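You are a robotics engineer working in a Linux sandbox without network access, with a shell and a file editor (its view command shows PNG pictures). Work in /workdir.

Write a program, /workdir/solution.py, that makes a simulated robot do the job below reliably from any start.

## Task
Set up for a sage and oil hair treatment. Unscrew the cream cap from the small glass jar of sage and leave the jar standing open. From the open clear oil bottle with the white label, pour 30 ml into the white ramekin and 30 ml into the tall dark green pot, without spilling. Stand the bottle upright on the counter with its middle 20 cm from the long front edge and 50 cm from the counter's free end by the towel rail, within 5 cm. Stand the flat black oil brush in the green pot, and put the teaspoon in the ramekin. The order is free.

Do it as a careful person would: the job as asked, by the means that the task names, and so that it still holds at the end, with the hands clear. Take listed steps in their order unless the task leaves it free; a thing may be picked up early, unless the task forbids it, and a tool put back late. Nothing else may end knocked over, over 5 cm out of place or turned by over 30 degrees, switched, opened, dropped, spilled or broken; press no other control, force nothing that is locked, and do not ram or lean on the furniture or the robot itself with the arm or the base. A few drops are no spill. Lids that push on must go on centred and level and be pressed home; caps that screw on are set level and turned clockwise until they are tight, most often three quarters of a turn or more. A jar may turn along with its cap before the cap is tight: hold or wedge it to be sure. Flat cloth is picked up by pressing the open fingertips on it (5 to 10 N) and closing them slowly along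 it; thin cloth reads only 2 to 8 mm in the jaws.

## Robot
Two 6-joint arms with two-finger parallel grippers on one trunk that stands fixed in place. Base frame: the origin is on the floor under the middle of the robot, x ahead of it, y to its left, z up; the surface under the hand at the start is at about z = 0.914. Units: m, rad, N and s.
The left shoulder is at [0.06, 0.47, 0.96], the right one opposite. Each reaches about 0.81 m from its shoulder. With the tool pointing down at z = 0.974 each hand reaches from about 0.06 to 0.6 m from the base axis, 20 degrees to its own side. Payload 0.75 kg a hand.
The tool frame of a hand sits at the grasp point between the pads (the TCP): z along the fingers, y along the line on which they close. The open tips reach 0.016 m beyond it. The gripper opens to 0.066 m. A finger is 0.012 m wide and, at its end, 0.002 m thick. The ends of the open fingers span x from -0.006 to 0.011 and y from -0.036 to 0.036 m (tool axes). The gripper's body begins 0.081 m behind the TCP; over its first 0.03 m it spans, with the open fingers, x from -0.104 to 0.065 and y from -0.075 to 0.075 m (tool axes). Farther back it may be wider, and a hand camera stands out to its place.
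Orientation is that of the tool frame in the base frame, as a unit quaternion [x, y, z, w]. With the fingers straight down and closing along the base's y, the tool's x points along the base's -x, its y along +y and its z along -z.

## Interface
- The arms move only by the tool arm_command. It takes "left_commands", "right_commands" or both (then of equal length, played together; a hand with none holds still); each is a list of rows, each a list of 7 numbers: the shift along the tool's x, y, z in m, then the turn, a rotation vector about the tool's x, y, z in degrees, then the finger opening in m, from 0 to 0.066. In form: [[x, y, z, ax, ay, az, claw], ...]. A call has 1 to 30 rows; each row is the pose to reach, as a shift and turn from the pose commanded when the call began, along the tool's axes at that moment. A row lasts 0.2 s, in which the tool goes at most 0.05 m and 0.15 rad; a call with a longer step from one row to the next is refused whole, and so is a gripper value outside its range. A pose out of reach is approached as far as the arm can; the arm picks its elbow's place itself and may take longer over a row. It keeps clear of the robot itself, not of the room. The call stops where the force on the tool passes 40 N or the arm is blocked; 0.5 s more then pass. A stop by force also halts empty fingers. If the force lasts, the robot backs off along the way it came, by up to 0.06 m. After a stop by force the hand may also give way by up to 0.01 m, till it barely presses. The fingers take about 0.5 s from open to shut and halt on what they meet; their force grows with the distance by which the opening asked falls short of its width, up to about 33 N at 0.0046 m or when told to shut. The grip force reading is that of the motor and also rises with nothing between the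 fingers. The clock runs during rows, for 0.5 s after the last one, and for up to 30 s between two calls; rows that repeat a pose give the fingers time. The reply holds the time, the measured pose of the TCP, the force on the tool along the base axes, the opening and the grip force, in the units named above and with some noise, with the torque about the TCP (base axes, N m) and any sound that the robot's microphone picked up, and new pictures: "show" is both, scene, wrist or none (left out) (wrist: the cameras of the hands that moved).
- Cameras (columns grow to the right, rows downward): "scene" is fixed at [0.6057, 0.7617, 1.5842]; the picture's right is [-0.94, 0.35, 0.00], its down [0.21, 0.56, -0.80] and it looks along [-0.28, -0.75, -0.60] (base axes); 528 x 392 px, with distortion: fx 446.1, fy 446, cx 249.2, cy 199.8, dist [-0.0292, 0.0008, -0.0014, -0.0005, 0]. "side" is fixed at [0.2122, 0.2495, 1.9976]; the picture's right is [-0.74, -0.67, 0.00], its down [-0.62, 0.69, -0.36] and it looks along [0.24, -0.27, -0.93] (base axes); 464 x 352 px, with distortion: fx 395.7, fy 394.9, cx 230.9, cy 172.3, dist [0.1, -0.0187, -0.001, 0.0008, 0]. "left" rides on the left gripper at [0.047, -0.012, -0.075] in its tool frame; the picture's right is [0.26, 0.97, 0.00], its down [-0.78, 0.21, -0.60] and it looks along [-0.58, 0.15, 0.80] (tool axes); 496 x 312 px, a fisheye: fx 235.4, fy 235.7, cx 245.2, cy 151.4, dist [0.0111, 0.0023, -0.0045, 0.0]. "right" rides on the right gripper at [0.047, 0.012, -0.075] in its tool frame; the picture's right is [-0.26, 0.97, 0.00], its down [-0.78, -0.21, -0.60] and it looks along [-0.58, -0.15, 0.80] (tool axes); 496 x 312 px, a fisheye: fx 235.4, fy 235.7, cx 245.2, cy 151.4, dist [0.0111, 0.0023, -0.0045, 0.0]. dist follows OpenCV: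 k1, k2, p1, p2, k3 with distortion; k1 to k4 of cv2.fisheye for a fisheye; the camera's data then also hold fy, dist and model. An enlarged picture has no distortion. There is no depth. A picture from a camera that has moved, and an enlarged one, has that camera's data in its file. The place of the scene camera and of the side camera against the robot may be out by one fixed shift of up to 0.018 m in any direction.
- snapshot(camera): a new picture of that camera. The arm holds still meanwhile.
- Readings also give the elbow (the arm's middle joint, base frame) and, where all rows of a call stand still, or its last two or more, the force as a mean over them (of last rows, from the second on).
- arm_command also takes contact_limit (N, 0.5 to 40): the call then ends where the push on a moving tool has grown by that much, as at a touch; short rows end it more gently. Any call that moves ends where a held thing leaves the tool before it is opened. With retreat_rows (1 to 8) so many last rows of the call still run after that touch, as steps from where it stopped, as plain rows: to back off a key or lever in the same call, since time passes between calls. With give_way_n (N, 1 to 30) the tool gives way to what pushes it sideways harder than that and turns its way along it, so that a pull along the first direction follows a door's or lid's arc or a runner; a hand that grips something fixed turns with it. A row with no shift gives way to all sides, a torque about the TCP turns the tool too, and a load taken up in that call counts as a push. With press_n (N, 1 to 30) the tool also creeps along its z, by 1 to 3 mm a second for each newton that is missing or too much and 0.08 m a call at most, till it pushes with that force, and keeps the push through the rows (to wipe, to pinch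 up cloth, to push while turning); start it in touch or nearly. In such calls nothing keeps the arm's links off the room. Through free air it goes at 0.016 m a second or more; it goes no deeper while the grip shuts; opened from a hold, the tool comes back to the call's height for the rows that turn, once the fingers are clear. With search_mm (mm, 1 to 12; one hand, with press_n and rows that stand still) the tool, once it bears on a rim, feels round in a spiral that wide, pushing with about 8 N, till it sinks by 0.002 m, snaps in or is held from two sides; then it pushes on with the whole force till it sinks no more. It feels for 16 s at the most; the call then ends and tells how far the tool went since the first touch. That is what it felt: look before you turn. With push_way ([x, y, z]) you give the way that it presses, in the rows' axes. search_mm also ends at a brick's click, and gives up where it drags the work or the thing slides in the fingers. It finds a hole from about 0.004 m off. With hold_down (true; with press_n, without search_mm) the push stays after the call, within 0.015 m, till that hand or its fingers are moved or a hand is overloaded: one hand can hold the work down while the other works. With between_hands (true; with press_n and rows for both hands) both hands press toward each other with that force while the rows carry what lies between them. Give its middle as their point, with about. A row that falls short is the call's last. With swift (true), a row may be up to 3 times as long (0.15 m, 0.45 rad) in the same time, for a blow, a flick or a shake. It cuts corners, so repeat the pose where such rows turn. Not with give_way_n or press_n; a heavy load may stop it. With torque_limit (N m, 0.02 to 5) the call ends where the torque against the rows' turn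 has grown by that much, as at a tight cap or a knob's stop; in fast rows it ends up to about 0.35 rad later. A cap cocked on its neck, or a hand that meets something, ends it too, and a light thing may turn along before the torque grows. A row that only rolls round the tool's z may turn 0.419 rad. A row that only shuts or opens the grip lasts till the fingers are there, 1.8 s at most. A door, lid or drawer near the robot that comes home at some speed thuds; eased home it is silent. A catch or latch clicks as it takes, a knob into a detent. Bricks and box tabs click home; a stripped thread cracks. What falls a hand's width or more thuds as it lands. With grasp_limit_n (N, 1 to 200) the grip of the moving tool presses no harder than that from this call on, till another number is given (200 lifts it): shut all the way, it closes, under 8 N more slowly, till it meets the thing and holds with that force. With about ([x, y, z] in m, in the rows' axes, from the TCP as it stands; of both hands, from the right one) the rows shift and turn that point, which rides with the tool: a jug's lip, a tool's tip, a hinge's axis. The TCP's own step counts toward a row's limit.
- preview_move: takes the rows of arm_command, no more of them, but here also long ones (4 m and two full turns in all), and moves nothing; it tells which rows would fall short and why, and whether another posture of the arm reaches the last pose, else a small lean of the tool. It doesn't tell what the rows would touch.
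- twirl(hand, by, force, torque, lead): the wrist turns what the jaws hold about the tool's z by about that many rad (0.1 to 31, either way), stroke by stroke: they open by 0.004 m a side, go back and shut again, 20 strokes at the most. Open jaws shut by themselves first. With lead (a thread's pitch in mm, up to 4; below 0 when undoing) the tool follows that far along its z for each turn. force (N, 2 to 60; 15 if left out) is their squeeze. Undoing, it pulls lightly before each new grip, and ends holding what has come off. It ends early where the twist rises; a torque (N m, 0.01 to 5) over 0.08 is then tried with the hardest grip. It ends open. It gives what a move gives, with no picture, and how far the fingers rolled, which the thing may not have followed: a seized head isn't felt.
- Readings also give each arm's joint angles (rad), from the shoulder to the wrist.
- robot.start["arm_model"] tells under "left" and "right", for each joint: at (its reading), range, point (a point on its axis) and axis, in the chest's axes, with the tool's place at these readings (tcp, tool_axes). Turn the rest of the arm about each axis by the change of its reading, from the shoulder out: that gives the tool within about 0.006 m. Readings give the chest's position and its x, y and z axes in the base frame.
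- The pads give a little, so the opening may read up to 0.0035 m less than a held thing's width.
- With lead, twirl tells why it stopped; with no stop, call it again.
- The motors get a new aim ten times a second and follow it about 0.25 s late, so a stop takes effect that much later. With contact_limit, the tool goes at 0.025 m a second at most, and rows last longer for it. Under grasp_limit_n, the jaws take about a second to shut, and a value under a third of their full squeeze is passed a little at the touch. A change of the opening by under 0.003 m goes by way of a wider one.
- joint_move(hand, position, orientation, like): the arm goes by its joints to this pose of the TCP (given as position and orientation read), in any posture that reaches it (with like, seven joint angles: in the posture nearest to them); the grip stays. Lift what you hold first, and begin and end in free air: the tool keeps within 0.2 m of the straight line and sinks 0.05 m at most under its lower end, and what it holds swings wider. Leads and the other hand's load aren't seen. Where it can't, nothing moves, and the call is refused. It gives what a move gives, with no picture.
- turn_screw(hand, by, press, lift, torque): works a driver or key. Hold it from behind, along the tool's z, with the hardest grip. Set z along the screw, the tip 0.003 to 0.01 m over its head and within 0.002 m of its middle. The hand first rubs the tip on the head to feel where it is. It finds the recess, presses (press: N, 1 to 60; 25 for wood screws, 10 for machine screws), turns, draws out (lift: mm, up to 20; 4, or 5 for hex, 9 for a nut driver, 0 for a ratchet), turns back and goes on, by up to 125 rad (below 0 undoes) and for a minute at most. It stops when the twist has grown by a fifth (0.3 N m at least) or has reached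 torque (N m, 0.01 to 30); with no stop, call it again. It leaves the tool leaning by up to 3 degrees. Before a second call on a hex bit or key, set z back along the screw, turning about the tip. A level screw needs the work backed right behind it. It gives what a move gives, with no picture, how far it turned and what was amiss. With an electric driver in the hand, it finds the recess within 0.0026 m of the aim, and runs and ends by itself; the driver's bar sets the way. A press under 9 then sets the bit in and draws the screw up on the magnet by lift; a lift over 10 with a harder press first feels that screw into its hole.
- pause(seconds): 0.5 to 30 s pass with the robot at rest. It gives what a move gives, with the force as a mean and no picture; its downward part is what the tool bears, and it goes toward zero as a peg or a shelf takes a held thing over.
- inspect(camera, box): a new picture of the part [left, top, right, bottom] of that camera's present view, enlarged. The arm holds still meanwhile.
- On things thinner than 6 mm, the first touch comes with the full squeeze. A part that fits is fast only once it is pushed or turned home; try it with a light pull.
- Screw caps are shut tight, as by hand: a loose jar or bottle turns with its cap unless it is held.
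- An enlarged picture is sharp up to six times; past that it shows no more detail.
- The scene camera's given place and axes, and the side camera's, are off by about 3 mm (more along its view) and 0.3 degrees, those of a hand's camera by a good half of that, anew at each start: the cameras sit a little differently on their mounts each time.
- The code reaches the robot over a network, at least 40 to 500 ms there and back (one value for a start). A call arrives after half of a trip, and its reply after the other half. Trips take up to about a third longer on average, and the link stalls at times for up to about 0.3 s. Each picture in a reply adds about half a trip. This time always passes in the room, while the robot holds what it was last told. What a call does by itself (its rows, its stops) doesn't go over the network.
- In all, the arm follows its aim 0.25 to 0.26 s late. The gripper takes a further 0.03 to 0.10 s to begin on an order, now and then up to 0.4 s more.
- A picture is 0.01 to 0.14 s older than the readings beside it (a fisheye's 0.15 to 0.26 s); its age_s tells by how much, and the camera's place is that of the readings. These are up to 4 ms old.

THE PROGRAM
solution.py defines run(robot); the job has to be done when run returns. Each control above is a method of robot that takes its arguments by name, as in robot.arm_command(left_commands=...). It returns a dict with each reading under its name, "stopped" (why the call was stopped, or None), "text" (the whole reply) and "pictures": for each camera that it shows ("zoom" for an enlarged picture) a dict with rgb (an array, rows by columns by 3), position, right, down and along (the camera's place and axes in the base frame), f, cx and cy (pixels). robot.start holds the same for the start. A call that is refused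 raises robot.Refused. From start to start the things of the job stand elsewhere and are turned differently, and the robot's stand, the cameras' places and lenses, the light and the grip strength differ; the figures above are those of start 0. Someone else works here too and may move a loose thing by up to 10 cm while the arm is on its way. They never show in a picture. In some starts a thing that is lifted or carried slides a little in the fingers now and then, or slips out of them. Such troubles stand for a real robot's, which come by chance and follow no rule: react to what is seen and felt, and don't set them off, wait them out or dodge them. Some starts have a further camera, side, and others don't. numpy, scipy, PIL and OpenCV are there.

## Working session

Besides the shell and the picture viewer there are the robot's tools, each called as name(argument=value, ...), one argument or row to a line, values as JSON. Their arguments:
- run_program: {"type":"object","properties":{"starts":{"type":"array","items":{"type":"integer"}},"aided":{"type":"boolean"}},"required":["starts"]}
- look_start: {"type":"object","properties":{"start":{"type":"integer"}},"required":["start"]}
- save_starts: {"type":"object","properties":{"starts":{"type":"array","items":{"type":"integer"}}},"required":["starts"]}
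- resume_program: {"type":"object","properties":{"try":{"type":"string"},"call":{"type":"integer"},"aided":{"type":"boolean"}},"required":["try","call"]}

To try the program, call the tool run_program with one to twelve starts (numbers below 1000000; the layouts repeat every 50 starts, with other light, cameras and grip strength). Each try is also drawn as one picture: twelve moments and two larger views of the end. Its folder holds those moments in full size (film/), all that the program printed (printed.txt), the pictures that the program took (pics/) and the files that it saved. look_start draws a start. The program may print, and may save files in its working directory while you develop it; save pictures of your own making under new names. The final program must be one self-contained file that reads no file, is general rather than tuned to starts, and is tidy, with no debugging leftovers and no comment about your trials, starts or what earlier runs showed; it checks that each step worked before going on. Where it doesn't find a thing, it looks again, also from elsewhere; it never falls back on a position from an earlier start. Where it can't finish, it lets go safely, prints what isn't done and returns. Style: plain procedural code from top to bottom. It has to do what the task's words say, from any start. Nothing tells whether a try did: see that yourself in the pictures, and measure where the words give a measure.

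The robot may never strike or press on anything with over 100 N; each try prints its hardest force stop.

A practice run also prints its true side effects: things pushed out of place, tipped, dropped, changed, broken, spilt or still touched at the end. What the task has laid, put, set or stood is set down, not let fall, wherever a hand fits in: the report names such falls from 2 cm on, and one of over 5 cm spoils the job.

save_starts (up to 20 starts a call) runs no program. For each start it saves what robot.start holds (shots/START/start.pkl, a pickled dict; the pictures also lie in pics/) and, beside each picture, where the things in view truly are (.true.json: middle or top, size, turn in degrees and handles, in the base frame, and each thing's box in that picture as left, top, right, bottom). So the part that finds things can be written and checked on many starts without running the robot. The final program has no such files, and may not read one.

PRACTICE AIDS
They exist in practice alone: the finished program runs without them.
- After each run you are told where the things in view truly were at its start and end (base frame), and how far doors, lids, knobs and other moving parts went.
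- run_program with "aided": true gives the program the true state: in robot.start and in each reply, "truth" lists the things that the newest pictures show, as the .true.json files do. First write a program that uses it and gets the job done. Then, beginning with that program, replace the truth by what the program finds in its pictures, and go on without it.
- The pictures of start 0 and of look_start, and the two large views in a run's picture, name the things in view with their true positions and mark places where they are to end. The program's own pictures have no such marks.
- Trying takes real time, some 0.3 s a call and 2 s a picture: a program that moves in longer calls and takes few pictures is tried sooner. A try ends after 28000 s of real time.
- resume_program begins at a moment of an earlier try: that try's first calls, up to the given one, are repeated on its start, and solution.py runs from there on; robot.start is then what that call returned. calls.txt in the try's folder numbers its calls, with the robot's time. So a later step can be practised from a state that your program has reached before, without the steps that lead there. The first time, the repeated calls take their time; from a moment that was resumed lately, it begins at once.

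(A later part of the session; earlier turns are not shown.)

View /workdir/v/a.png

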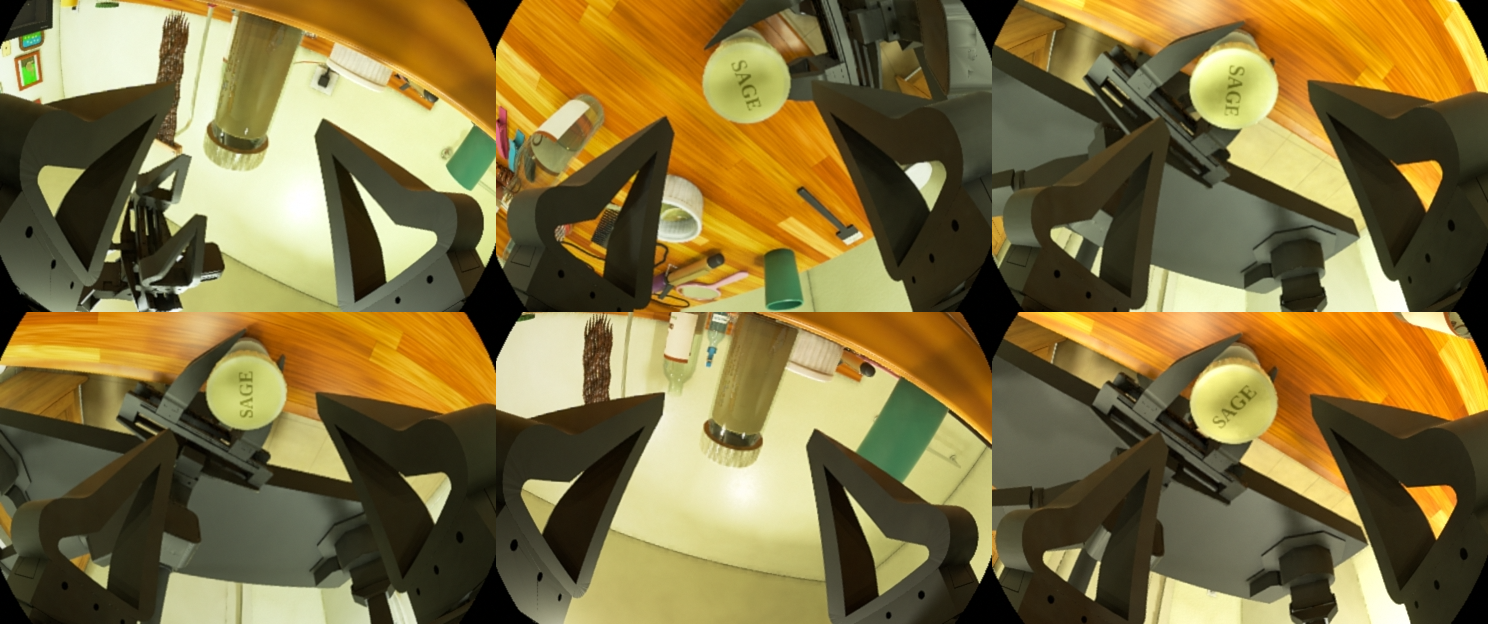

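```bash
cd /workdir && ls -la . src dev runs && wc -l src/* && cat src/a_geom.py
```

```text
.:
total 124
drwxr-xr-x 10 agent agent  4096 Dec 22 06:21 .
drwxr-xr-x 22 root  root   4096 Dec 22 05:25 ..
drwxr-xr-x  2 agent agent  4096 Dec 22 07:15 __pycache__
drwxr-xr-x  3 agent agent  4096 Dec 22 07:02 dev
drwxr-xr-x  2 agent agent  4096 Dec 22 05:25 pics
drwxr-xr-x 12 agent agent  4096 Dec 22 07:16 runs
drwxr-xr-x 72 agent agent  4096 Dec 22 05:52 shots
-rw-r--r--  1 agent agent 79981 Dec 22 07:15 solution.py
drwxr-xr-x  2 agent agent  4096 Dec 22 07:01 src
drwxr-xr-x  3 agent agent  4096 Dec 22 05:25 start0
drwxr-xr-x  2 agent agent  4096 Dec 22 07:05 v

dev:
total 124
drwxr-xr-x  3 agent agent  4096 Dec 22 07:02 .
drwxr-xr-x 10 agent agent  4096 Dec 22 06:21 ..
-rw-r--r--  1 agent agent   952 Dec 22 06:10 a1.py
-rw-r--r--  1 agent agent  1646 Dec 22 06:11 a2.py
-rw-r--r--  1 agent agent  1251 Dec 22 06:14 a3.py
-rw-r--r--  1 agent agent  1291 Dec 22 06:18 a4.py
-rw-r--r--  1 agent agent  4986 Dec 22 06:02 base.py
-rw-r--r--  1 agent agent  2728 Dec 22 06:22 common.py
-rw-r--r--  1 agent agent  5998 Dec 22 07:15 dbg.py
-rw-r--r--  1 agent agent  1195 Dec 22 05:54 e1.py
-rw-r--r--  1 agent agent  1430 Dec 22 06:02 e2.py
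-rw-r--r--  1 agent agent  3454 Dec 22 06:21 e3.py
-rw-r--r--  1 agent agent  2223 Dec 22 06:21 fake.py
-rw-r--r--  1 agent agent 18572 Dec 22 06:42 layouts.pkl
-rw-r--r--  1 agent agent  3108 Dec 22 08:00 lib.py
-rw-r--r--  1 agent agent  4087 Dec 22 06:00 loc.py
-rw-r--r--  1 agent agent   290 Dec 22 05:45 m.py
-rwxr-xr-x  1 agent agent   316 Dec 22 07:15 mk.sh
-rw-r--r--  1 agent agent   655 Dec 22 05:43 mont.py
-rw-r--r--  1 agent agent   871 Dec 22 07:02 pl.sh
-rw-r--r--  1 agent agent  3015 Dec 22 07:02 plan.py
drwxr-xr-x  2 agent agent  4096 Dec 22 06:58 src_bak1
-rw-r--r--  1 agent agent  1339 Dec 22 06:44 t_find.py
-rw-r--r--  1 agent agent   734 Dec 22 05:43 tab.py
-rw-r--r--  1 agent agent   269 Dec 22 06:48 tf.sh

runs:
total 48
drwxr-xr-x 12 agent agent 4096 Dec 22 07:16 .
drwxr-xr-x 10 agent agent 4096 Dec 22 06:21 ..
drwxr-xr-x  4 agent agent 4096 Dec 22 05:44 004_start3
drwxr-xr-x  4 agent agent 4096 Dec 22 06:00 006_start0
drwxr-xr-x  4 agent agent 4096 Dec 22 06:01 006_start3
drwxr-xr-x  4 agent agent 4096 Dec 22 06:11 007_start13
drwxr-xr-x  4 agent agent 4096 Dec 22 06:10 007_start3
drwxr-xr-x  4 agent agent 4096 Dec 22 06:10 007_start7
drwxr-xr-x  4 agent agent 4096 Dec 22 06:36 008_start0
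drwxr-xr-x  4 agent agent 4096 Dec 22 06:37 008_start3
drwxr-xr-x  4 agent agent 4096 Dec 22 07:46 009_start0
drwxr-xr-x  4 agent agent 4096 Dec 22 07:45 009_start3

src:
total 96
drwxr-xr-x  2 agent agent  4096 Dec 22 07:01 .
drwxr-xr-x 10 agent agent  4096 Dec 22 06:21 ..
-rw-r--r--  1 agent agent 12322 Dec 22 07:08 a_geom.py
-rw-r--r--  1 agent agent  5521 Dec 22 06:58 b_move.py
-rw-r--r--  1 agent agent 11397 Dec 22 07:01 c_see.py
-rw-r--r--  1 agent agent 15174 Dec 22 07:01 d_find.py
-rw-r--r--  1 agent agent  4601 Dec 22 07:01 e_oil.py
-rw-r--r--  1 agent agent  6342 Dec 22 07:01 f_look.py
-rw-r--r--  1 agent agent 18626 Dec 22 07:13 g_task.py
  284 src/a_geom.py
  128 src/b_move.py
  236 src/c_see.py
  281 src/d_find.py
   86 src/e_oil.py
  149 src/f_look.py
  443 src/g_task.py
 1607 total
"""Sets up a sage and oil hair treatment with two arms."""
from types import SimpleNamespace

import cv2
import numpy as np
from scipy.optimize import least_squares
from scipy.sparse.csgraph import dijkstra
from scipy.spatial.transform import Rotation

S = SimpleNamespace()
HANDS = ("right", "left")
OTHER = {"right": "left", "left": "right"}
COUNTER = 0.914
OPEN = 0.066
UP = np.array([0.0, 0.0, 1.0])


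class GiveUp(Exception):
    """A step cannot be finished."""


# ---------------------------------------------------------------- geometry

def spin(axis, angle):
    """Poses that turn by the given angles about the x (0), y (1) or z (2) axis."""
    angle = np.asarray(angle, float)
    out = np.zeros(angle.shape + (4, 4))
    i, j = (axis + 1) % 3, (axis + 2) % 3
    out[..., axis, axis] = out[..., 3, 3] = 1
    out[..., i, i] = out[..., j, j] = np.cos(angle)
    out[..., j, i] = np.sin(angle)
    out[..., i, j] = -np.sin(angle)
    return out


def shift(x, y=None, z=None):
    vector = np.asarray(x, float) if y is None else np.stack(np.broadcast_arrays(x, y, z), -1)
    out = np.zeros(vector.shape[:-1] + (4, 4)) + np.eye(4)
    out[..., :3, 3] = vector
    return out


def twist(vector):
    """The pose with this shift (first three numbers) and rotation vector (last three)."""
    out = shift(vector[:3])
    out[:3, :3] = Rotation.from_rotvec(vector[3:]).as_matrix()
    return out


def untwist(pose):
    return np.r_[pose[:3, 3], Rotation.from_matrix(pose[:3, :3]).as_rotvec()]


def apply(pose, points):
    return np.asarray(points) @ np.swapaxes(pose[..., :3, :3], -1, -2) + pose[..., None, :3, 3]


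def combos(*values):
    return [v.ravel() for v in np.meshgrid(*values, indexing="ij")]


def wrap(angle):
    return (angle + np.pi) % (2 * np.pi) - np.pi


inv = np.linalg.inv
norm = np.linalg.norm
rad = np.radians
LEVEL_TOOL = spin(1, np.pi / 2)


def aim(yaw, pitch, roll=0.0):
    """Tool orientation: heading, pitch below the horizon and roll about the fingers."""
    return spin(2, yaw) @ spin(1, pitch) @ spin(0, roll) @ LEVEL_TOOL


# ---------------------------------------------------------------- arm model

SHOULDER = {"left": np.array([0.06, 0.47, 0.96]), "right": np.array([0.06, -0.47, 0.96])}
JOINT_SIGN = {"left": np.array([-1, 1, 1, -1, 1, -1]), "right": np.ones(6)}
UPPER_ARM, FOREARM, HAND_LENGTH = (0.0596, 0.0, 0.3), 0.3, 0.1997
LOWEST = np.array([-3.05, -1.81, 0.04, -3.05, -1.83, -3.05])
HIGHEST = np.array([3.05, 1.22, 3.10, 3.05, 2.19, 3.05])
READY = rad([0, -35, 100, 0, 100, 0])


def links(origin, q):
    """Poses of the elbow, the wrist and the tool at the joint angles q."""
    q = np.asarray(q)
    elbow = shift(origin) @ spin(2, q[..., 0]) @ spin(1, q[..., 1]) @ shift(UPPER_ARM)
    wrist = elbow @ spin(1, q[..., 2] - np.pi / 2) @ shift(FOREARM, 0, 0) @ spin(0, q[..., 3])
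    tool = wrist @ spin(1, q[..., 4]) @ spin(0, q[..., 5]) @ shift(HAND_LENGTH, 0, 0) @ LEVEL_TOOL
    return elbow, wrist, tool


def solve_links(origin, pose):
    """Both wrist postures (first axis) that give the tool poses; NaN where out of reach."""
    w = pose[..., :3, 3] - HAND_LENGTH * pose[..., :3, 2] - origin
    a, b, d = norm(UPPER_ARM), FOREARM, norm(w, axis=-1)
    with np.errstate(invalid="ignore"):
        rise = np.arctan2(w[..., 2], norm(w[..., :2], axis=-1)) + np.arccos((a * a + d * d - b * b) / (2 * a * d))
        dip = np.pi - np.arccos((a * a + b * b - d * d) / (2 * a * b)) - rise
    q1 = np.arctan2(w[..., 1], w[..., 0])
    q2 = np.pi / 2 - rise - np.arctan2(UPPER_ARM[0], UPPER_ARM[2])
    rest = spin(1, -dip) @ spin(2, -q1) @ pose @ LEVEL_TOOL.T
    bend = np.arccos(np.clip(rest[..., 0, 0], -1, 1))
    return np.stack([np.stack([q1, q2, dip - q2 + np.pi / 2, np.arctan2(s * rest[..., 1, 0], -s * rest[..., 2, 0]),
                               s * bend, np.arctan2(s * rest[..., 0, 1], s * rest[..., 0, 2])], -1) for s in (1, -1)])


def joints(hand):
    return np.array(S.reply[hand + "_joint angles"])[[0, 1, 3, 4, 5, 6]] * JOINT_SIGN[hand]


def read_pose(hand):
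    pose = shift(S.reply[hand + "_position"])
    pose[:3, :3] = Rotation.from_quat(S.reply[hand + "_orientation"]).as_matrix()
    return pose


def true_links(hand, q):
    """Where the links truly are at the readings q, by the calibration."""
    error = S.error[hand]
    return links(SHOULDER[hand] + error[6:], q + error[:6])


def tool_pose(hand, q=None):
    return true_links(hand, joints(hand) if q is None else q)[2]


def postures(hand, pose):
    """The readings, for both wrist postures, at which the tool truly has these poses."""
    error = S.error[hand]
    return solve_links(SHOULDER[hand] + error[6:], pose) - error[:6]


def nearest(options, like):
    return options[np.nan_to_num(np.abs(options - like).sum(-1), nan=99).argmin()]


def within_limits(q, margin=rad(5)):
    return ((q > LOWEST + margin) & (q < HIGHEST - margin)).all(-1) & (q[..., 2] > rad(20) + margin)


def strain(q):
    """How awkward postures are: stretched, close to a joint's end or with a straight wrist."""
    near_end = np.maximum(0, 1 - np.minimum(q - LOWEST, HIGHEST - q) / rad(25))
    stretched = np.maximum(0, (rad(50) - q[..., 2]) / rad(20))
    straight = np.maximum(0, 1 - np.abs(q[..., 4]) / rad(22))
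    cost = (near_end ** 2).sum(-1) + stretched ** 2 + 2 * straight ** 2 + 0.2 * np.maximum(0, np.abs(q[..., 3]) - 1.6)
    return np.where(within_limits(q), cost, np.inf)


# ---------------------------------------------------------------- room to move

BODY_BALLS = np.array([(x, y, -0.088, 0.019) for x in (-0.007, 0.007) for y in np.linspace(-0.062, 0.062, 6)]
                      + [(0.052, y, -0.082, 0.014) for y in (-0.012, 0.012)]
                      + [(x, y, z, 0.017) for x, z in ((-0.098, -0.11), (-0.075, -0.123)) for y in (-0.009, 0.009)]
                      + [(0.005, 0, -0.11, 0.028), (-0.025, 0, -0.115, 0.026), (-0.05, 0, -0.125, 0.018),
                         (0, 0, -0.16, 0.038), (0, 0, -0.2, 0.038)])
FOREARM_BALLS = np.array([(-d, 0, 0.005, 0.042) for d in (0.05, 0.1, 0.16, 0.23, 0.3)])


def finger_balls(gap):
    """Balls (x, y, z, radius in the tool frame) that cover the fingers."""
    stations = ((0.014, 0.002, 0.0, 0.002), (0.002, 0.005, 0.001, 0.004), (-0.012, 0.008, 0.002, 0.007),
                (-0.03, 0.013, 0.003, 0.011), (-0.05, 0.019, 0.005, 0.013), (-0.068, 0.009, 0.005, 0.013))
    return np.array([(0.001 + x, side * (gap / 2 + inner + radius), z, radius) for side in (-1, 1)
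                     for z, half_width, inner, radius in stations for x in (-half_width, half_width)])


def arm_balls(hand, q, gap, load=None):
    """Centres and radii of the balls that cover the forearm, the hand and its load (name, pose in the tool)."""
    _, wrist, tool = true_links(hand, q)
    balls = np.vstack([BODY_BALLS, finger_balls(gap)] + ([placed_balls(*load)] if load else []))
    centres = np.concatenate([apply(wrist, FOREARM_BALLS[:, :3]), apply(tool, balls[:, :3])], -2)
    return centres, np.r_[FOREARM_BALLS[:, 3], balls[:, 3]]


def room_clearance(centres, radii, touch=(), first_toucher=0):
    """The least distance of the balls from the counter, the things on it and the clutter at its back.

    The balls from `first_toucher` on may touch what is named in `touch`.
    """
    x, y, z = np.moveaxis(centres - COUNTER * UP, -1, 0)
    excused = 1.0 * (np.arange(len(radii)) >= first_toucher)
    free = np.minimum(np.minimum(S.edge + 0.43 - x, np.maximum(S.edge + 0.31 - x, z - 0.04)), z + 0.04)
    free = np.minimum(free, np.maximum(z, np.maximum(S.edge - x, y - S.end)) + excused * ("counter" in touch))
    for name in S.place:
        for px, py, radius, top in posts(name):
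            side, over = np.hypot(x - px, y - py) - radius, z - top
            distance = np.hypot(np.maximum(side, 0), np.maximum(over, 0)) + np.minimum(np.maximum(side, over), 0)
            free = np.minimum(free, distance + excused * (name in touch))
    return (free - radii).min(-1)


def clearance(hand, q, gap, load=None, touch=()):
    """The room round the arm at the readings q. Its fingers and its load may touch what is named in `touch`."""
    centres, radii = arm_balls(hand, q, gap, load)
    free = room_clearance(centres, radii, touch, len(FOREARM_BALLS) + len(BODY_BALLS))
    if "other arm" not in touch:
        others, other_radii = arm_balls(OTHER[hand], joints(OTHER[hand]), OPEN)
        for other, radius in zip(others[::3], other_radii[::3]):
            free = np.minimum(free, (norm(centres - other, axis=-1) - radii).min(-1) - radius - 0.015)
    return free


def rate(hand, poses, gap, load=None, touch=()):
    """The cost of each option, which is a run of tool poses, and the postures that go with it."""
    q = postures(hand, poses)
    cost = strain(q).max(-1) + 4 * np.maximum(0, np.abs(np.diff(q, axis=-2)).max((-1, -2)) - 0.6)
    cost += 0.05 * np.abs(q[..., 0, :] - joints(hand)).sum(-1)
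    usable = cost < 10
    room = clearance(hand, q[usable], gap, load, touch).min(-1)
    cost[usable] += np.where(room > 0.002, (np.maximum(0, 0.025 - room) / 0.01) ** 2, np.inf)
    cost[~usable] = np.inf
    return cost.min(0), np.where((cost[0] <= cost[1])[:, None, None], q[0], q[1])


def between(qa, qb, step=0.04):
    count = int(np.abs(qb - qa) @ [1, 1, 1, 0.5, 0.5, 0.3] / step) + 2
    return np.linspace(qa, qb, count)


def find_route(hand, start, goal, gap, load=None, margin=0.025):
    """Joint waypoints from start to goal that keep clear of the room and keep a round load nearly upright."""
    upright = load[1][:3, 2] if load and load[0] in ROUND else None
    ends = np.array([start, goal])
    end_poses = tool_pose(hand, ends)
    end_room = clearance(hand, ends, gap, load)

    def fits(q):
        poses = tool_pose(hand, q)
        away = norm(poses[:, None, :3, 3] - end_poses[:, :3, 3], axis=-1)
        need = np.minimum(margin, (end_room - 0.003 + 0.15 * away).min(-1))
        good = (clearance(hand, q, gap, load) > need) & (q[:, 2] > min(rad(32), ends[:, 2].min()) - 0.01)
        if upright is not None:
            good &= poses[:, 2, :3] @ upright > min(np.cos(rad(30)), (end_poses[:, 2, :3] @ upright).min() - 0.05)
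        return good

    if fits(between(start, goal)).all():
        return [goal]
    random = np.random.default_rng(0)
    for count, spread in ((150, 0.04), (300, 0.07), (600, 0.1)):
        mix = np.clip(random.uniform(-0.3, 1.3, (count, 1)), 0, 1)
        poses = tool_pose(hand, start + (mix if upright is None else mix.round()) * (goal - start))
        places = end_poses[0, :3, 3] + mix * (end_poses[1, :3, 3] - end_poses[0, :3, 3])
        places += random.normal(0, spread, (count, 3)) * [1, 1, 0] + random.uniform(0, 3 * spread, (count, 1)) * UP
        poses = spin(2, random.normal(0, 8 * spread, count)) @ poses @ spin(1, random.normal(0, 0.15, count))
        poses[:, :3, 3] = places
        nodes = postures(hand, poses).reshape(-1, 6)
        nodes = nodes[within_limits(nodes)]
        nodes = np.vstack([ends, nodes[fits(nodes)]])
        cost = norm((nodes[:, None] - nodes) * [1, 1, 1, 0.4, 0.5, 0.25], axis=-1) + 0.08
        checked = set()
        for _ in range(3 * count):
            lengths, before = dijkstra(cost, indices=0, return_predecessors=True)
            if np.isinf(lengths[1]):
                break
            route = [1]
            while route[0]:
                route.insert(0, before[route[0]])
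            for a, b in zip(route, route[1:]):
                if (a, b) not in checked and not fits(between(nodes[a], nodes[b])).all():
                    cost[a, b] = cost[b, a] = np.inf
                    break
                checked.add((a, b))
            else:
                return list(nodes[route[1:]])
    return None


def straight(hand, q, pose, step=0.006):
    """Joint waypoints that take the tool from the readings q along a straight line to the pose."""
    first = tool_pose(hand, q)
    change = untwist(inv(first) @ pose)
    count = int(max(norm(change[:3]) / step, norm(change[3:]) / (8 * step))) + 1
    path = []
    for k in range(1, count + 1):
        q = nearest(postures(hand, first @ twist(change * k / count)), q)
        if not within_limits(q, 0):
            raise GiveUp("a straight move is out of reach")
        path.append(q)
    return path
```

```bash
cd /workdir && cat src/b_move.py src/c_see.py
```

```text
# ---------------------------------------------------------------- moving

DEAD_BAND = rad([0.1, 0.8, 0.45, 0.05, 0.15, 0.1])


def call(control, **arguments):
    reply = getattr(S.robot, control)(**arguments)
    if "left_position" in reply:
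        S.reply = reply
    return reply


def sag(q):
    """How far the joints rest from their command under the arm's own weight."""
    elbow, wrist, _ = links(np.zeros(3), q)
    reach = norm(elbow[:2, 3]) * np.sign(q[1] + 0.2) + 0.9 * norm(wrist[:2, 3])
    return rad([0, 1.9 * reach, 0.1, 0, 0.4 * np.cos(q[1] + q[2] + q[4] - np.pi / 2), 0])


def restart_command(hand):
    """The robot has made the measured pose its commanded one."""
    S.command[hand] = joints(hand)
    S.pull[hand] = np.clip(sag(joints(hand)) / DEAD_BAND, -1, 1)


def send(hand, commands, claw, **options):
    """Sends joint commands as tool rows. Tells whether they all ran as asked."""
    S.claw[hand] = claw
    poses = [links(SHOULDER[hand], S.command[hand])[2]]
    rows = []
    for command in commands:
        last = rows[-1] if rows else S.command[hand]
        change = untwist(inv(poses[-1]) @ links(SHOULDER[hand], command)[2])
        for part in np.linspace(last, command, int(max(norm(change[:3]) / 0.042, norm(change[3:]) / 0.125)) + 2)[1:]:
            rows.append(part)
            poses.append(links(SHOULDER[hand], part)[2])
    for first in range(0, len(rows), 30):
        steps = [untwist(inv(poses[first]) @ pose) for pose in poses[first + 1:first + 31]]
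        table = [[*map(float, step[:3]), *map(float, np.degrees(step[3:])), float(claw)] for step in steps]
        reply = call("arm_command", **{hand + "_commands": table}, **options)
        if reply["stopped"] or "out of reach" in reply["text"]:
            restart_command(hand)
            return False
        S.command[hand] = rows[first + len(steps) - 1]
    return True


def follow(hand, path, claw=None, **options):
    """Leads the joints through the readings in path, making up for their sag and friction."""
    here = joints(hand)
    lead = S.command[hand] - here + sag(here) - S.pull[hand] * DEAD_BAND
    commands = []
    for q in [here] * (len(path) > 1) + list(path):
        step = (path[0] if q is here else q) - here
        S.pull[hand] = np.where(np.abs(step) > rad(0.03), np.sign(step), S.pull[hand])
        commands.append(q + lead - sag(q) + S.pull[hand] * DEAD_BAND)
        here = q
    return send(hand, commands, S.claw[hand] if claw is None else claw, **options)


def settle(hand, goal, tolerance=0.0012, rounds=6):
    """Corrects the joints until the tool is where the readings `goal` put it."""
    for _ in range(rounds):
        here = joints(hand)
        miss = untwist(inv(tool_pose(hand, goal)) @ tool_pose(hand))
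        if norm(miss[:3]) < tolerance and norm(miss[3:]) < 6 * tolerance:
            return True
        wanted = np.where(np.abs(goal - here) > tolerance * np.array([1, 1, 1.3, 2.5, 2.5, 2.5]), goal, here)
        follow(hand, [wanted])
        stuck = (wanted != here) & (np.abs(joints(hand) - here) < 0.3 * np.abs(wanted - here))
        S.pull[hand] = S.pull[hand] * np.where(stuck, 0.7, 1)
    return norm(untwist(inv(tool_pose(hand, goal)) @ tool_pose(hand))[:3]) < 4 * tolerance


def paced(hand, start, route, speed):
    """The route as one posture per row, at about this tool speed and eased at its ends."""
    fine = np.vstack([between(a, b, 0.01) for a, b in zip([start] + route, route)])
    poses = tool_pose(hand, fine)
    turns = norm(np.diff(poses[:, :3, :3], axis=0), axis=(1, 2)) / np.sqrt(2)
    effort = np.maximum.reduce([norm(np.diff(poses[:, :3, 3], axis=0), axis=1), 0.3 * turns,
                                0.2 * np.abs(np.diff(fine, axis=0)).max(1)])
    along = np.r_[0, np.cumsum(effort + 1e-9)]
    count = int(along[-1] / (0.2 * speed)) + 3
    pace = np.minimum(np.minimum(np.arange(1, count + 1), np.arange(count, 0, -1)), 3)
    marks = along[-1] * np.cumsum(pace) / pace.sum()
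    return list(np.stack([np.interp(marks, along, column) for column in fine.T], -1))


def travel(hand, goal, claw=None, tolerance=0.004):
    """Takes the arm through free space to the readings `goal`."""
    gap = S.reply[hand + "_finger_gap"] if claw is None else claw
    load = S.held.get(hand)
    for attempt in range(4):
        route = find_route(hand, joints(hand), goal, gap, load)
        if route is None:
            raise GiveUp(f"the {hand} arm finds no free way")
        done = follow(hand, paced(hand, joints(hand), route, (0.13 if load else 0.18) / (1 + attempt)), claw)
        check_grip(hand)
        if done:
            settle(hand, goal, tolerance)
            if np.abs(joints(hand) - goal).max() < rad(6):
                return
    raise GiveUp(f"the {hand} arm is held up")


def glide(hand, pose, step=0.008, tolerance=0.0015, rounds=6):
    """Moves the tool in a straight line to the pose."""
    for _ in range(3):
        path = straight(hand, joints(hand), pose, step)
        done = follow(hand, path)
        check_grip(hand)
        if done:
            return settle(hand, path[-1], tolerance, rounds)
    return False


def fingers(hand, claw):
    send(hand, [S.command[hand]] * 2, claw)
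    return S.reply[hand + "_finger_gap"]


def check_grip(hand):
    if hand in S.held and S.reply[hand + "_finger_gap"] < 0.35 * WIDTH[S.held[hand][0]]:
        name, grip = S.held.pop(hand)
        S.lost[name] = tool_pose(hand) @ grip
        raise GiveUp(f"the {name} slipped out of the fingers")


# ---------------------------------------------------------------- cameras and the map of the counter

MAP_CORNER, MAP_SIZE, MAP_STEP = np.array([0.15, -0.8]), (720, 1360), 0.001


def camera_pose(picture):
    pose = shift(picture["position"])
    axes = np.stack([picture["right"], picture["down"], picture["along"]], 1)
    pose[:3, :3] = Rotation.from_matrix(axes).as_matrix()
    return pose


def project(picture, points):
    """Pixels of points in the picture, which holds its camera's true pose under "pose"."""
    local = (np.asarray(points) - picture["pose"][:3, 3]) @ picture["pose"][:3, :3]
    x, y, z = local[..., 0], local[..., 1], local[..., 2]
    k = picture.get("dist")
    if picture.get("model") == "fisheye":
        off_axis = np.hypot(x, y) + 1e-12
        angle = np.minimum(np.arctan2(off_axis, z), 1.6)
        scale = angle * np.polyval([k[3], k[2], k[1], k[0], 1], angle ** 2) / off_axis
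        x, y = x * scale, y * scale
    else:
        x, y = x / np.maximum(z, 1e-3), y / np.maximum(z, 1e-3)
        if k is not None:
            r2 = np.minimum(x * x + y * y, 1.5)
            gain = 1 + r2 * (k[0] + r2 * (k[1] + r2 * k[4]))
            x, y = (x * gain + 2 * k[2] * x * y + k[3] * (r2 + 2 * x * x),
                    y * gain + 2 * k[3] * x * y + k[2] * (r2 + 2 * y * y))
    return np.stack([picture["cx"] + picture["f"] * x, picture["cy"] + picture.get("fy", picture["f"]) * y], -1)


def sample(picture, image, points):
    """The image's values at a two-dimensional array of points, and which of the points are in the picture."""
    pixels = project(picture, points).astype(np.float32)
    height, width = image.shape[:2]
    seen = (pixels[..., 0] > 1) & (pixels[..., 0] < width - 2) & (pixels[..., 1] > 1) & (pixels[..., 1] < height - 2)
    return cv2.remap(image, pixels, None, cv2.INTER_LINEAR), seen


def pixel_size(picture, points):
    """The length on a level surface that one pixel covers at these points."""
    ray = points - picture["pose"][:3, 3]
    return (ray ** 2).sum(-1) / picture["f"] / np.maximum(-ray[..., 2], 1e-3)


def blur(image, sigma):
    return cv2.GaussianBlur(image, (0, 0), sigma)


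def shrink(mask, size):
    return cv2.erode(mask.astype(np.uint8), np.ones((size, size))) > 0


def bare_wood(picture):
    return shrink((picture["colours"][..., SOLID] < 0.5) & (open_view(picture, None) > 0.5), 5)


def grain(values, mask):
    """The fine pattern of the values inside the mask, with even contrast."""
    mask = mask.astype(np.float32)

    def mean(image, sigma):
        return blur(image * mask, sigma) / (blur(mask, sigma) + 1e-4)

    detail = (mean(values, 1.2) - mean(values, 4.8)) * mask
    return detail / np.sqrt(mean(detail ** 2, 9.6) + 0.03 ** 2)


def map_grid(cell):
    x, y = [MAP_CORNER[i] + MAP_STEP * (np.arange(MAP_SIZE[i] // cell) * cell + (cell - 1) / 2) for i in (0, 1)]
    return np.stack([*np.meshgrid(x, y, indexing="ij"), np.full((len(x), len(y)), COUNTER)], -1)


def build_map(pictures):
    """A view of the counter from straight above; its wood grain is what the hand cameras find their place by."""
    grid = map_grid(1)
    total, weight = np.zeros(MAP_SIZE, np.float32), np.zeros(MAP_SIZE, np.float32)
    for picture in pictures:
        image, seen = sample(picture, np.dstack([np.log(picture["rgb"][..., 1] + np.float32(10)), bare_wood(picture)]), grid)
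        values, seen = image[..., 0], seen & (image[..., 1] > 0.9)
        shared = seen & (weight > 0)
        if shared.sum() > 2000:
            values = values + np.median(total[shared] / weight[shared] - values[shared])
        inside = np.minimum(cv2.distanceTransform(seen.astype(np.uint8), cv2.DIST_L2, 3) / 20, 1)
        trust = (inside * (MAP_STEP / pixel_size(picture, grid)) ** 4).astype(np.float32)
        total += values * trust
        weight += trust
    wood = (weight > 0) & (grid[..., 0] > S.edge + 0.008) & (grid[..., 1] < S.end - 0.005)
    S.map = {}
    for cell in (4, 2, 1):
        values, mask = [cv2.resize(image, None, fx=1 / cell, fy=1 / cell, interpolation=cv2.INTER_AREA)
                        for image in (total / (weight + 1e-12), wood.astype(np.float32))]
        S.map[cell] = (grain(values, mask > 0.9), mask > 0.9, map_grid(cell))


def register(picture, search=False):
    """Moves the picture's pose until its wood grain lies on the map's. Gives the match and its area in square cm."""
    source = np.dstack([np.log(picture["rgb"][..., 1] + np.float32(10)), bare_wood(picture)])
    height = picture["pose"][2, 3] - COUNTER
    sources = {cell: blur(source, max(0.3, 0.3 * cell * MAP_STEP * picture["f"] / height)) for cell in S.map}

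    def view(pose, cell, window):
        posed, grid = dict(picture, pose=pose), S.map[cell][2][window]
        image, seen = sample(posed, sources[cell], grid)
        mask = seen & (image[..., 1] > 0.9) & (pixel_size(posed, grid) < 0.0025 + 0.0012 * cell)
        return grain(np.ascontiguousarray(image[..., 0]), mask), mask, grid

    pose = picture["pose"]
    rows, columns = np.nonzero(view(pose, 4, np.s_[:, :])[1])
    if len(rows) < 200:
        return 0.0, 0.0
    top, left = max(rows.min() - 5, 0), max(columns.min() - 5, 0)
    bottom, right = min(rows.max() + 6, MAP_SIZE[0] // 4), min(columns.max() + 6, MAP_SIZE[1] // 4)
    windows = {cell: np.s_[top * 4 // cell:bottom * 4 // cell, left * 4 // cell:right * 4 // cell] for cell in S.map}
    reach = 14 if search else 5
    around = np.pad(S.map[4][0], reach)[top:bottom + 2 * reach, left:right + 2 * reach]
    trials = []
    for turn in zip(*combos(*[rad([-7, -3.5, 0, 3.5, 7] if search else [0])] * 3)):
        trial = shift(pose[:3, 3]) @ twist(np.r_[0, 0, 0, turn]) @ shift(-pose[:3, 3]) @ pose
        pattern = view(trial, 4, windows[4])[0]
        score = cv2.matchTemplate(around, pattern, cv2.TM_CCORR) / (norm(pattern) + 1e-6)
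        best = np.array(np.unravel_index(score.argmax(), score.shape))
        trials.append((score.max(), shift(*(best - reach) * 4 * MAP_STEP, 0) @ trial))
    pose = max(trials, key=lambda trial: trial[0])[1]
    for cell, rounds in ((4, 15), (2, 6), (1, 3)):
        wanted, known = S.map[cell][0][windows[cell]], S.map[cell][1][windows[cell]]
        for _ in range(rounds):
            pattern, mask, grid = view(pose, cell, windows[cell])
            mask = shrink(mask & known, 3)
            if mask.sum() < 100:
                return 0.0, 0.0
            slope = np.stack(np.gradient((pattern + wanted) / 2, cell * MAP_STEP), -1)[mask]
            ray = grid[mask] - pose[:3, 3]
            slope = np.c_[slope, -(slope * ray[:, :2]).sum(1) / ray[:, 2]]
            jacobian = np.c_[slope, np.cross(ray, slope)]
            residual = pattern[mask] - wanted[mask]
            weighted = jacobian.T / (1 + (residual / 0.6) ** 2)
            step = np.linalg.solve(weighted @ jacobian + np.diag([100] * 3 + [10] * 3), weighted @ residual)
            pose = shift(pose[:3, 3]) @ twist(step) @ shift(-pose[:3, 3]) @ pose
            if np.abs(step).max() < 1e-4 * cell:
                break
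    picture["pose"] = pose
    return float(np.corrcoef(pattern[mask], wanted[mask])[0, 1]), mask.sum() / 100


def fixed_picture(camera, points=None):
    """A new picture of a fixed camera, enlarged round the points if any are given. None if they are out of view."""
    if points is None:
        picture = call("snapshot", camera=camera)["pictures"][camera]
    else:
        box = box_round(S.fixed[camera], points)
        if box is None:
            return None
        picture = call("inspect", camera=camera, box=box)["pictures"]["zoom"]
    return prepare(dict(picture, camera=camera, pose=S.fixed[camera]["pose"]))


def box_round(picture, points):
    pixels = project(picture, points).reshape(-1, 2)
    size = np.array(picture["rgb"].shape[1::-1])
    low, high = np.maximum(pixels.min(0) - 2, 0), np.minimum(pixels.max(0) + 2, size)
    return [int(v) for v in (*low, *high)] if (high - low > 12).all() else None


# ---------------------------------------------------------------- calibration of the arms

def sighting_miss(error, hand, q, pose):
    """How far (in about one standard deviation) the arm model with these errors is from a pose seen by the camera."""
    model = links(SHOULDER[hand] + error[6:], q + error[:6])[2]
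    turn = Rotation.from_matrix(np.swapaxes(model[..., :3, :3], -1, -2) @ pose[..., :3, :3]).as_rotvec()
    return np.concatenate([(pose[..., :3, 3] - model[..., :3, 3]) / 0.0015, turn / rad(0.4)], -1)


ERROR_SPREAD = np.r_[rad([1.5, 1.0, 1.0, 4.0, 3.0, 3.0]), 0.004, 0.004, 0.004]


def calibrate(hand):
    """Fits the arm's joint offsets to all its sightings; the newest counts most."""
    q, poses, trust = [np.array(column) for column in zip(*S.sightings[hand])]
    trust = trust * np.r_[np.ones(len(q) - 1), 3.0]
    spread = ERROR_SPREAD * np.r_[np.ones(6), np.full(3, 1 if S.map_placed else 4)]

    def misses(error):
        return np.r_[(sighting_miss(error, hand, q, poses) * trust[:, None]).ravel(), error / spread]

    S.error[hand] = least_squares(misses, S.error[hand], x_scale=spread, loss="soft_l1", f_scale=2).x


def hand_picture(hand):
    """A new picture of a hand's camera. Where it shows enough wood, it also improves the arm's calibration."""
    picture = dict(call("snapshot", camera=hand)["pictures"][hand], camera=hand)
    picture["mount"] = mount = inv(read_pose(hand)) @ camera_pose(picture)
    picture["pose"] = expected = tool_pose(hand) @ mount
    prepare(picture)
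    rough = len(S.sightings[hand]) < 4
    for search in (False, True)[not S.sightings[hand]:1 + rough] if expected[2, 2] < -0.2 else ():
        match, area = register(picture, search)
        jump = untwist(inv(expected) @ picture["pose"])
        plausible = rough or (norm(jump[:3]) < 0.015 and norm(jump[3:]) < rad(3))
        if match > 0.7 and area > 60 and plausible:
            S.sightings[hand].append((joints(hand), picture["pose"] @ inv(mount), min(1.0, np.sqrt(area / 400))))
            calibrate(hand)
            if not rough:
                picture["pose"] = tool_pose(hand) @ mount
            return picture
        picture["pose"] = expected
    return picture


def place_map(pictures):
    """Shifts, turns and scales the map, with the cameras and sightings that go with it, into the robot's frame."""
    middle = np.array([0.5, 0.0, COUNTER])

    def moved(x, pose):
        out = spin(2, x[2]) @ shift(-middle) @ pose
        out[..., :3, 3] = out[..., :3, 3] * (1 + x[3]) + middle + [x[0], x[1], 0]
        return out

    data = {hand: [np.array(column) for column in zip(*S.sightings[hand])] for hand in HANDS}
    spread = np.r_[0.012, 0.012, rad(0.4), 0.012, ERROR_SPREAD, ERROR_SPREAD]

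    def misses(x):
        parts = [sighting_miss(error, hand, data[hand][0], moved(x, data[hand][1])) * data[hand][2][:, None]
                 for hand, error in zip(HANDS, x[4:].reshape(2, -1))]
        return np.r_[np.concatenate(parts).ravel(), x / spread]

    x = least_squares(misses, np.zeros(len(spread)), x_scale=spread, loss="soft_l1", f_scale=2).x
    for hand, error in zip(HANDS, x[4:].reshape(2, -1)):
        S.error[hand] = error
        S.sightings[hand] = [(q, moved(x, pose), trust) for q, pose, trust in S.sightings[hand]]
    for picture in pictures:
        picture["pose"] = moved(x, picture["pose"])
    S.map_placed = True
```

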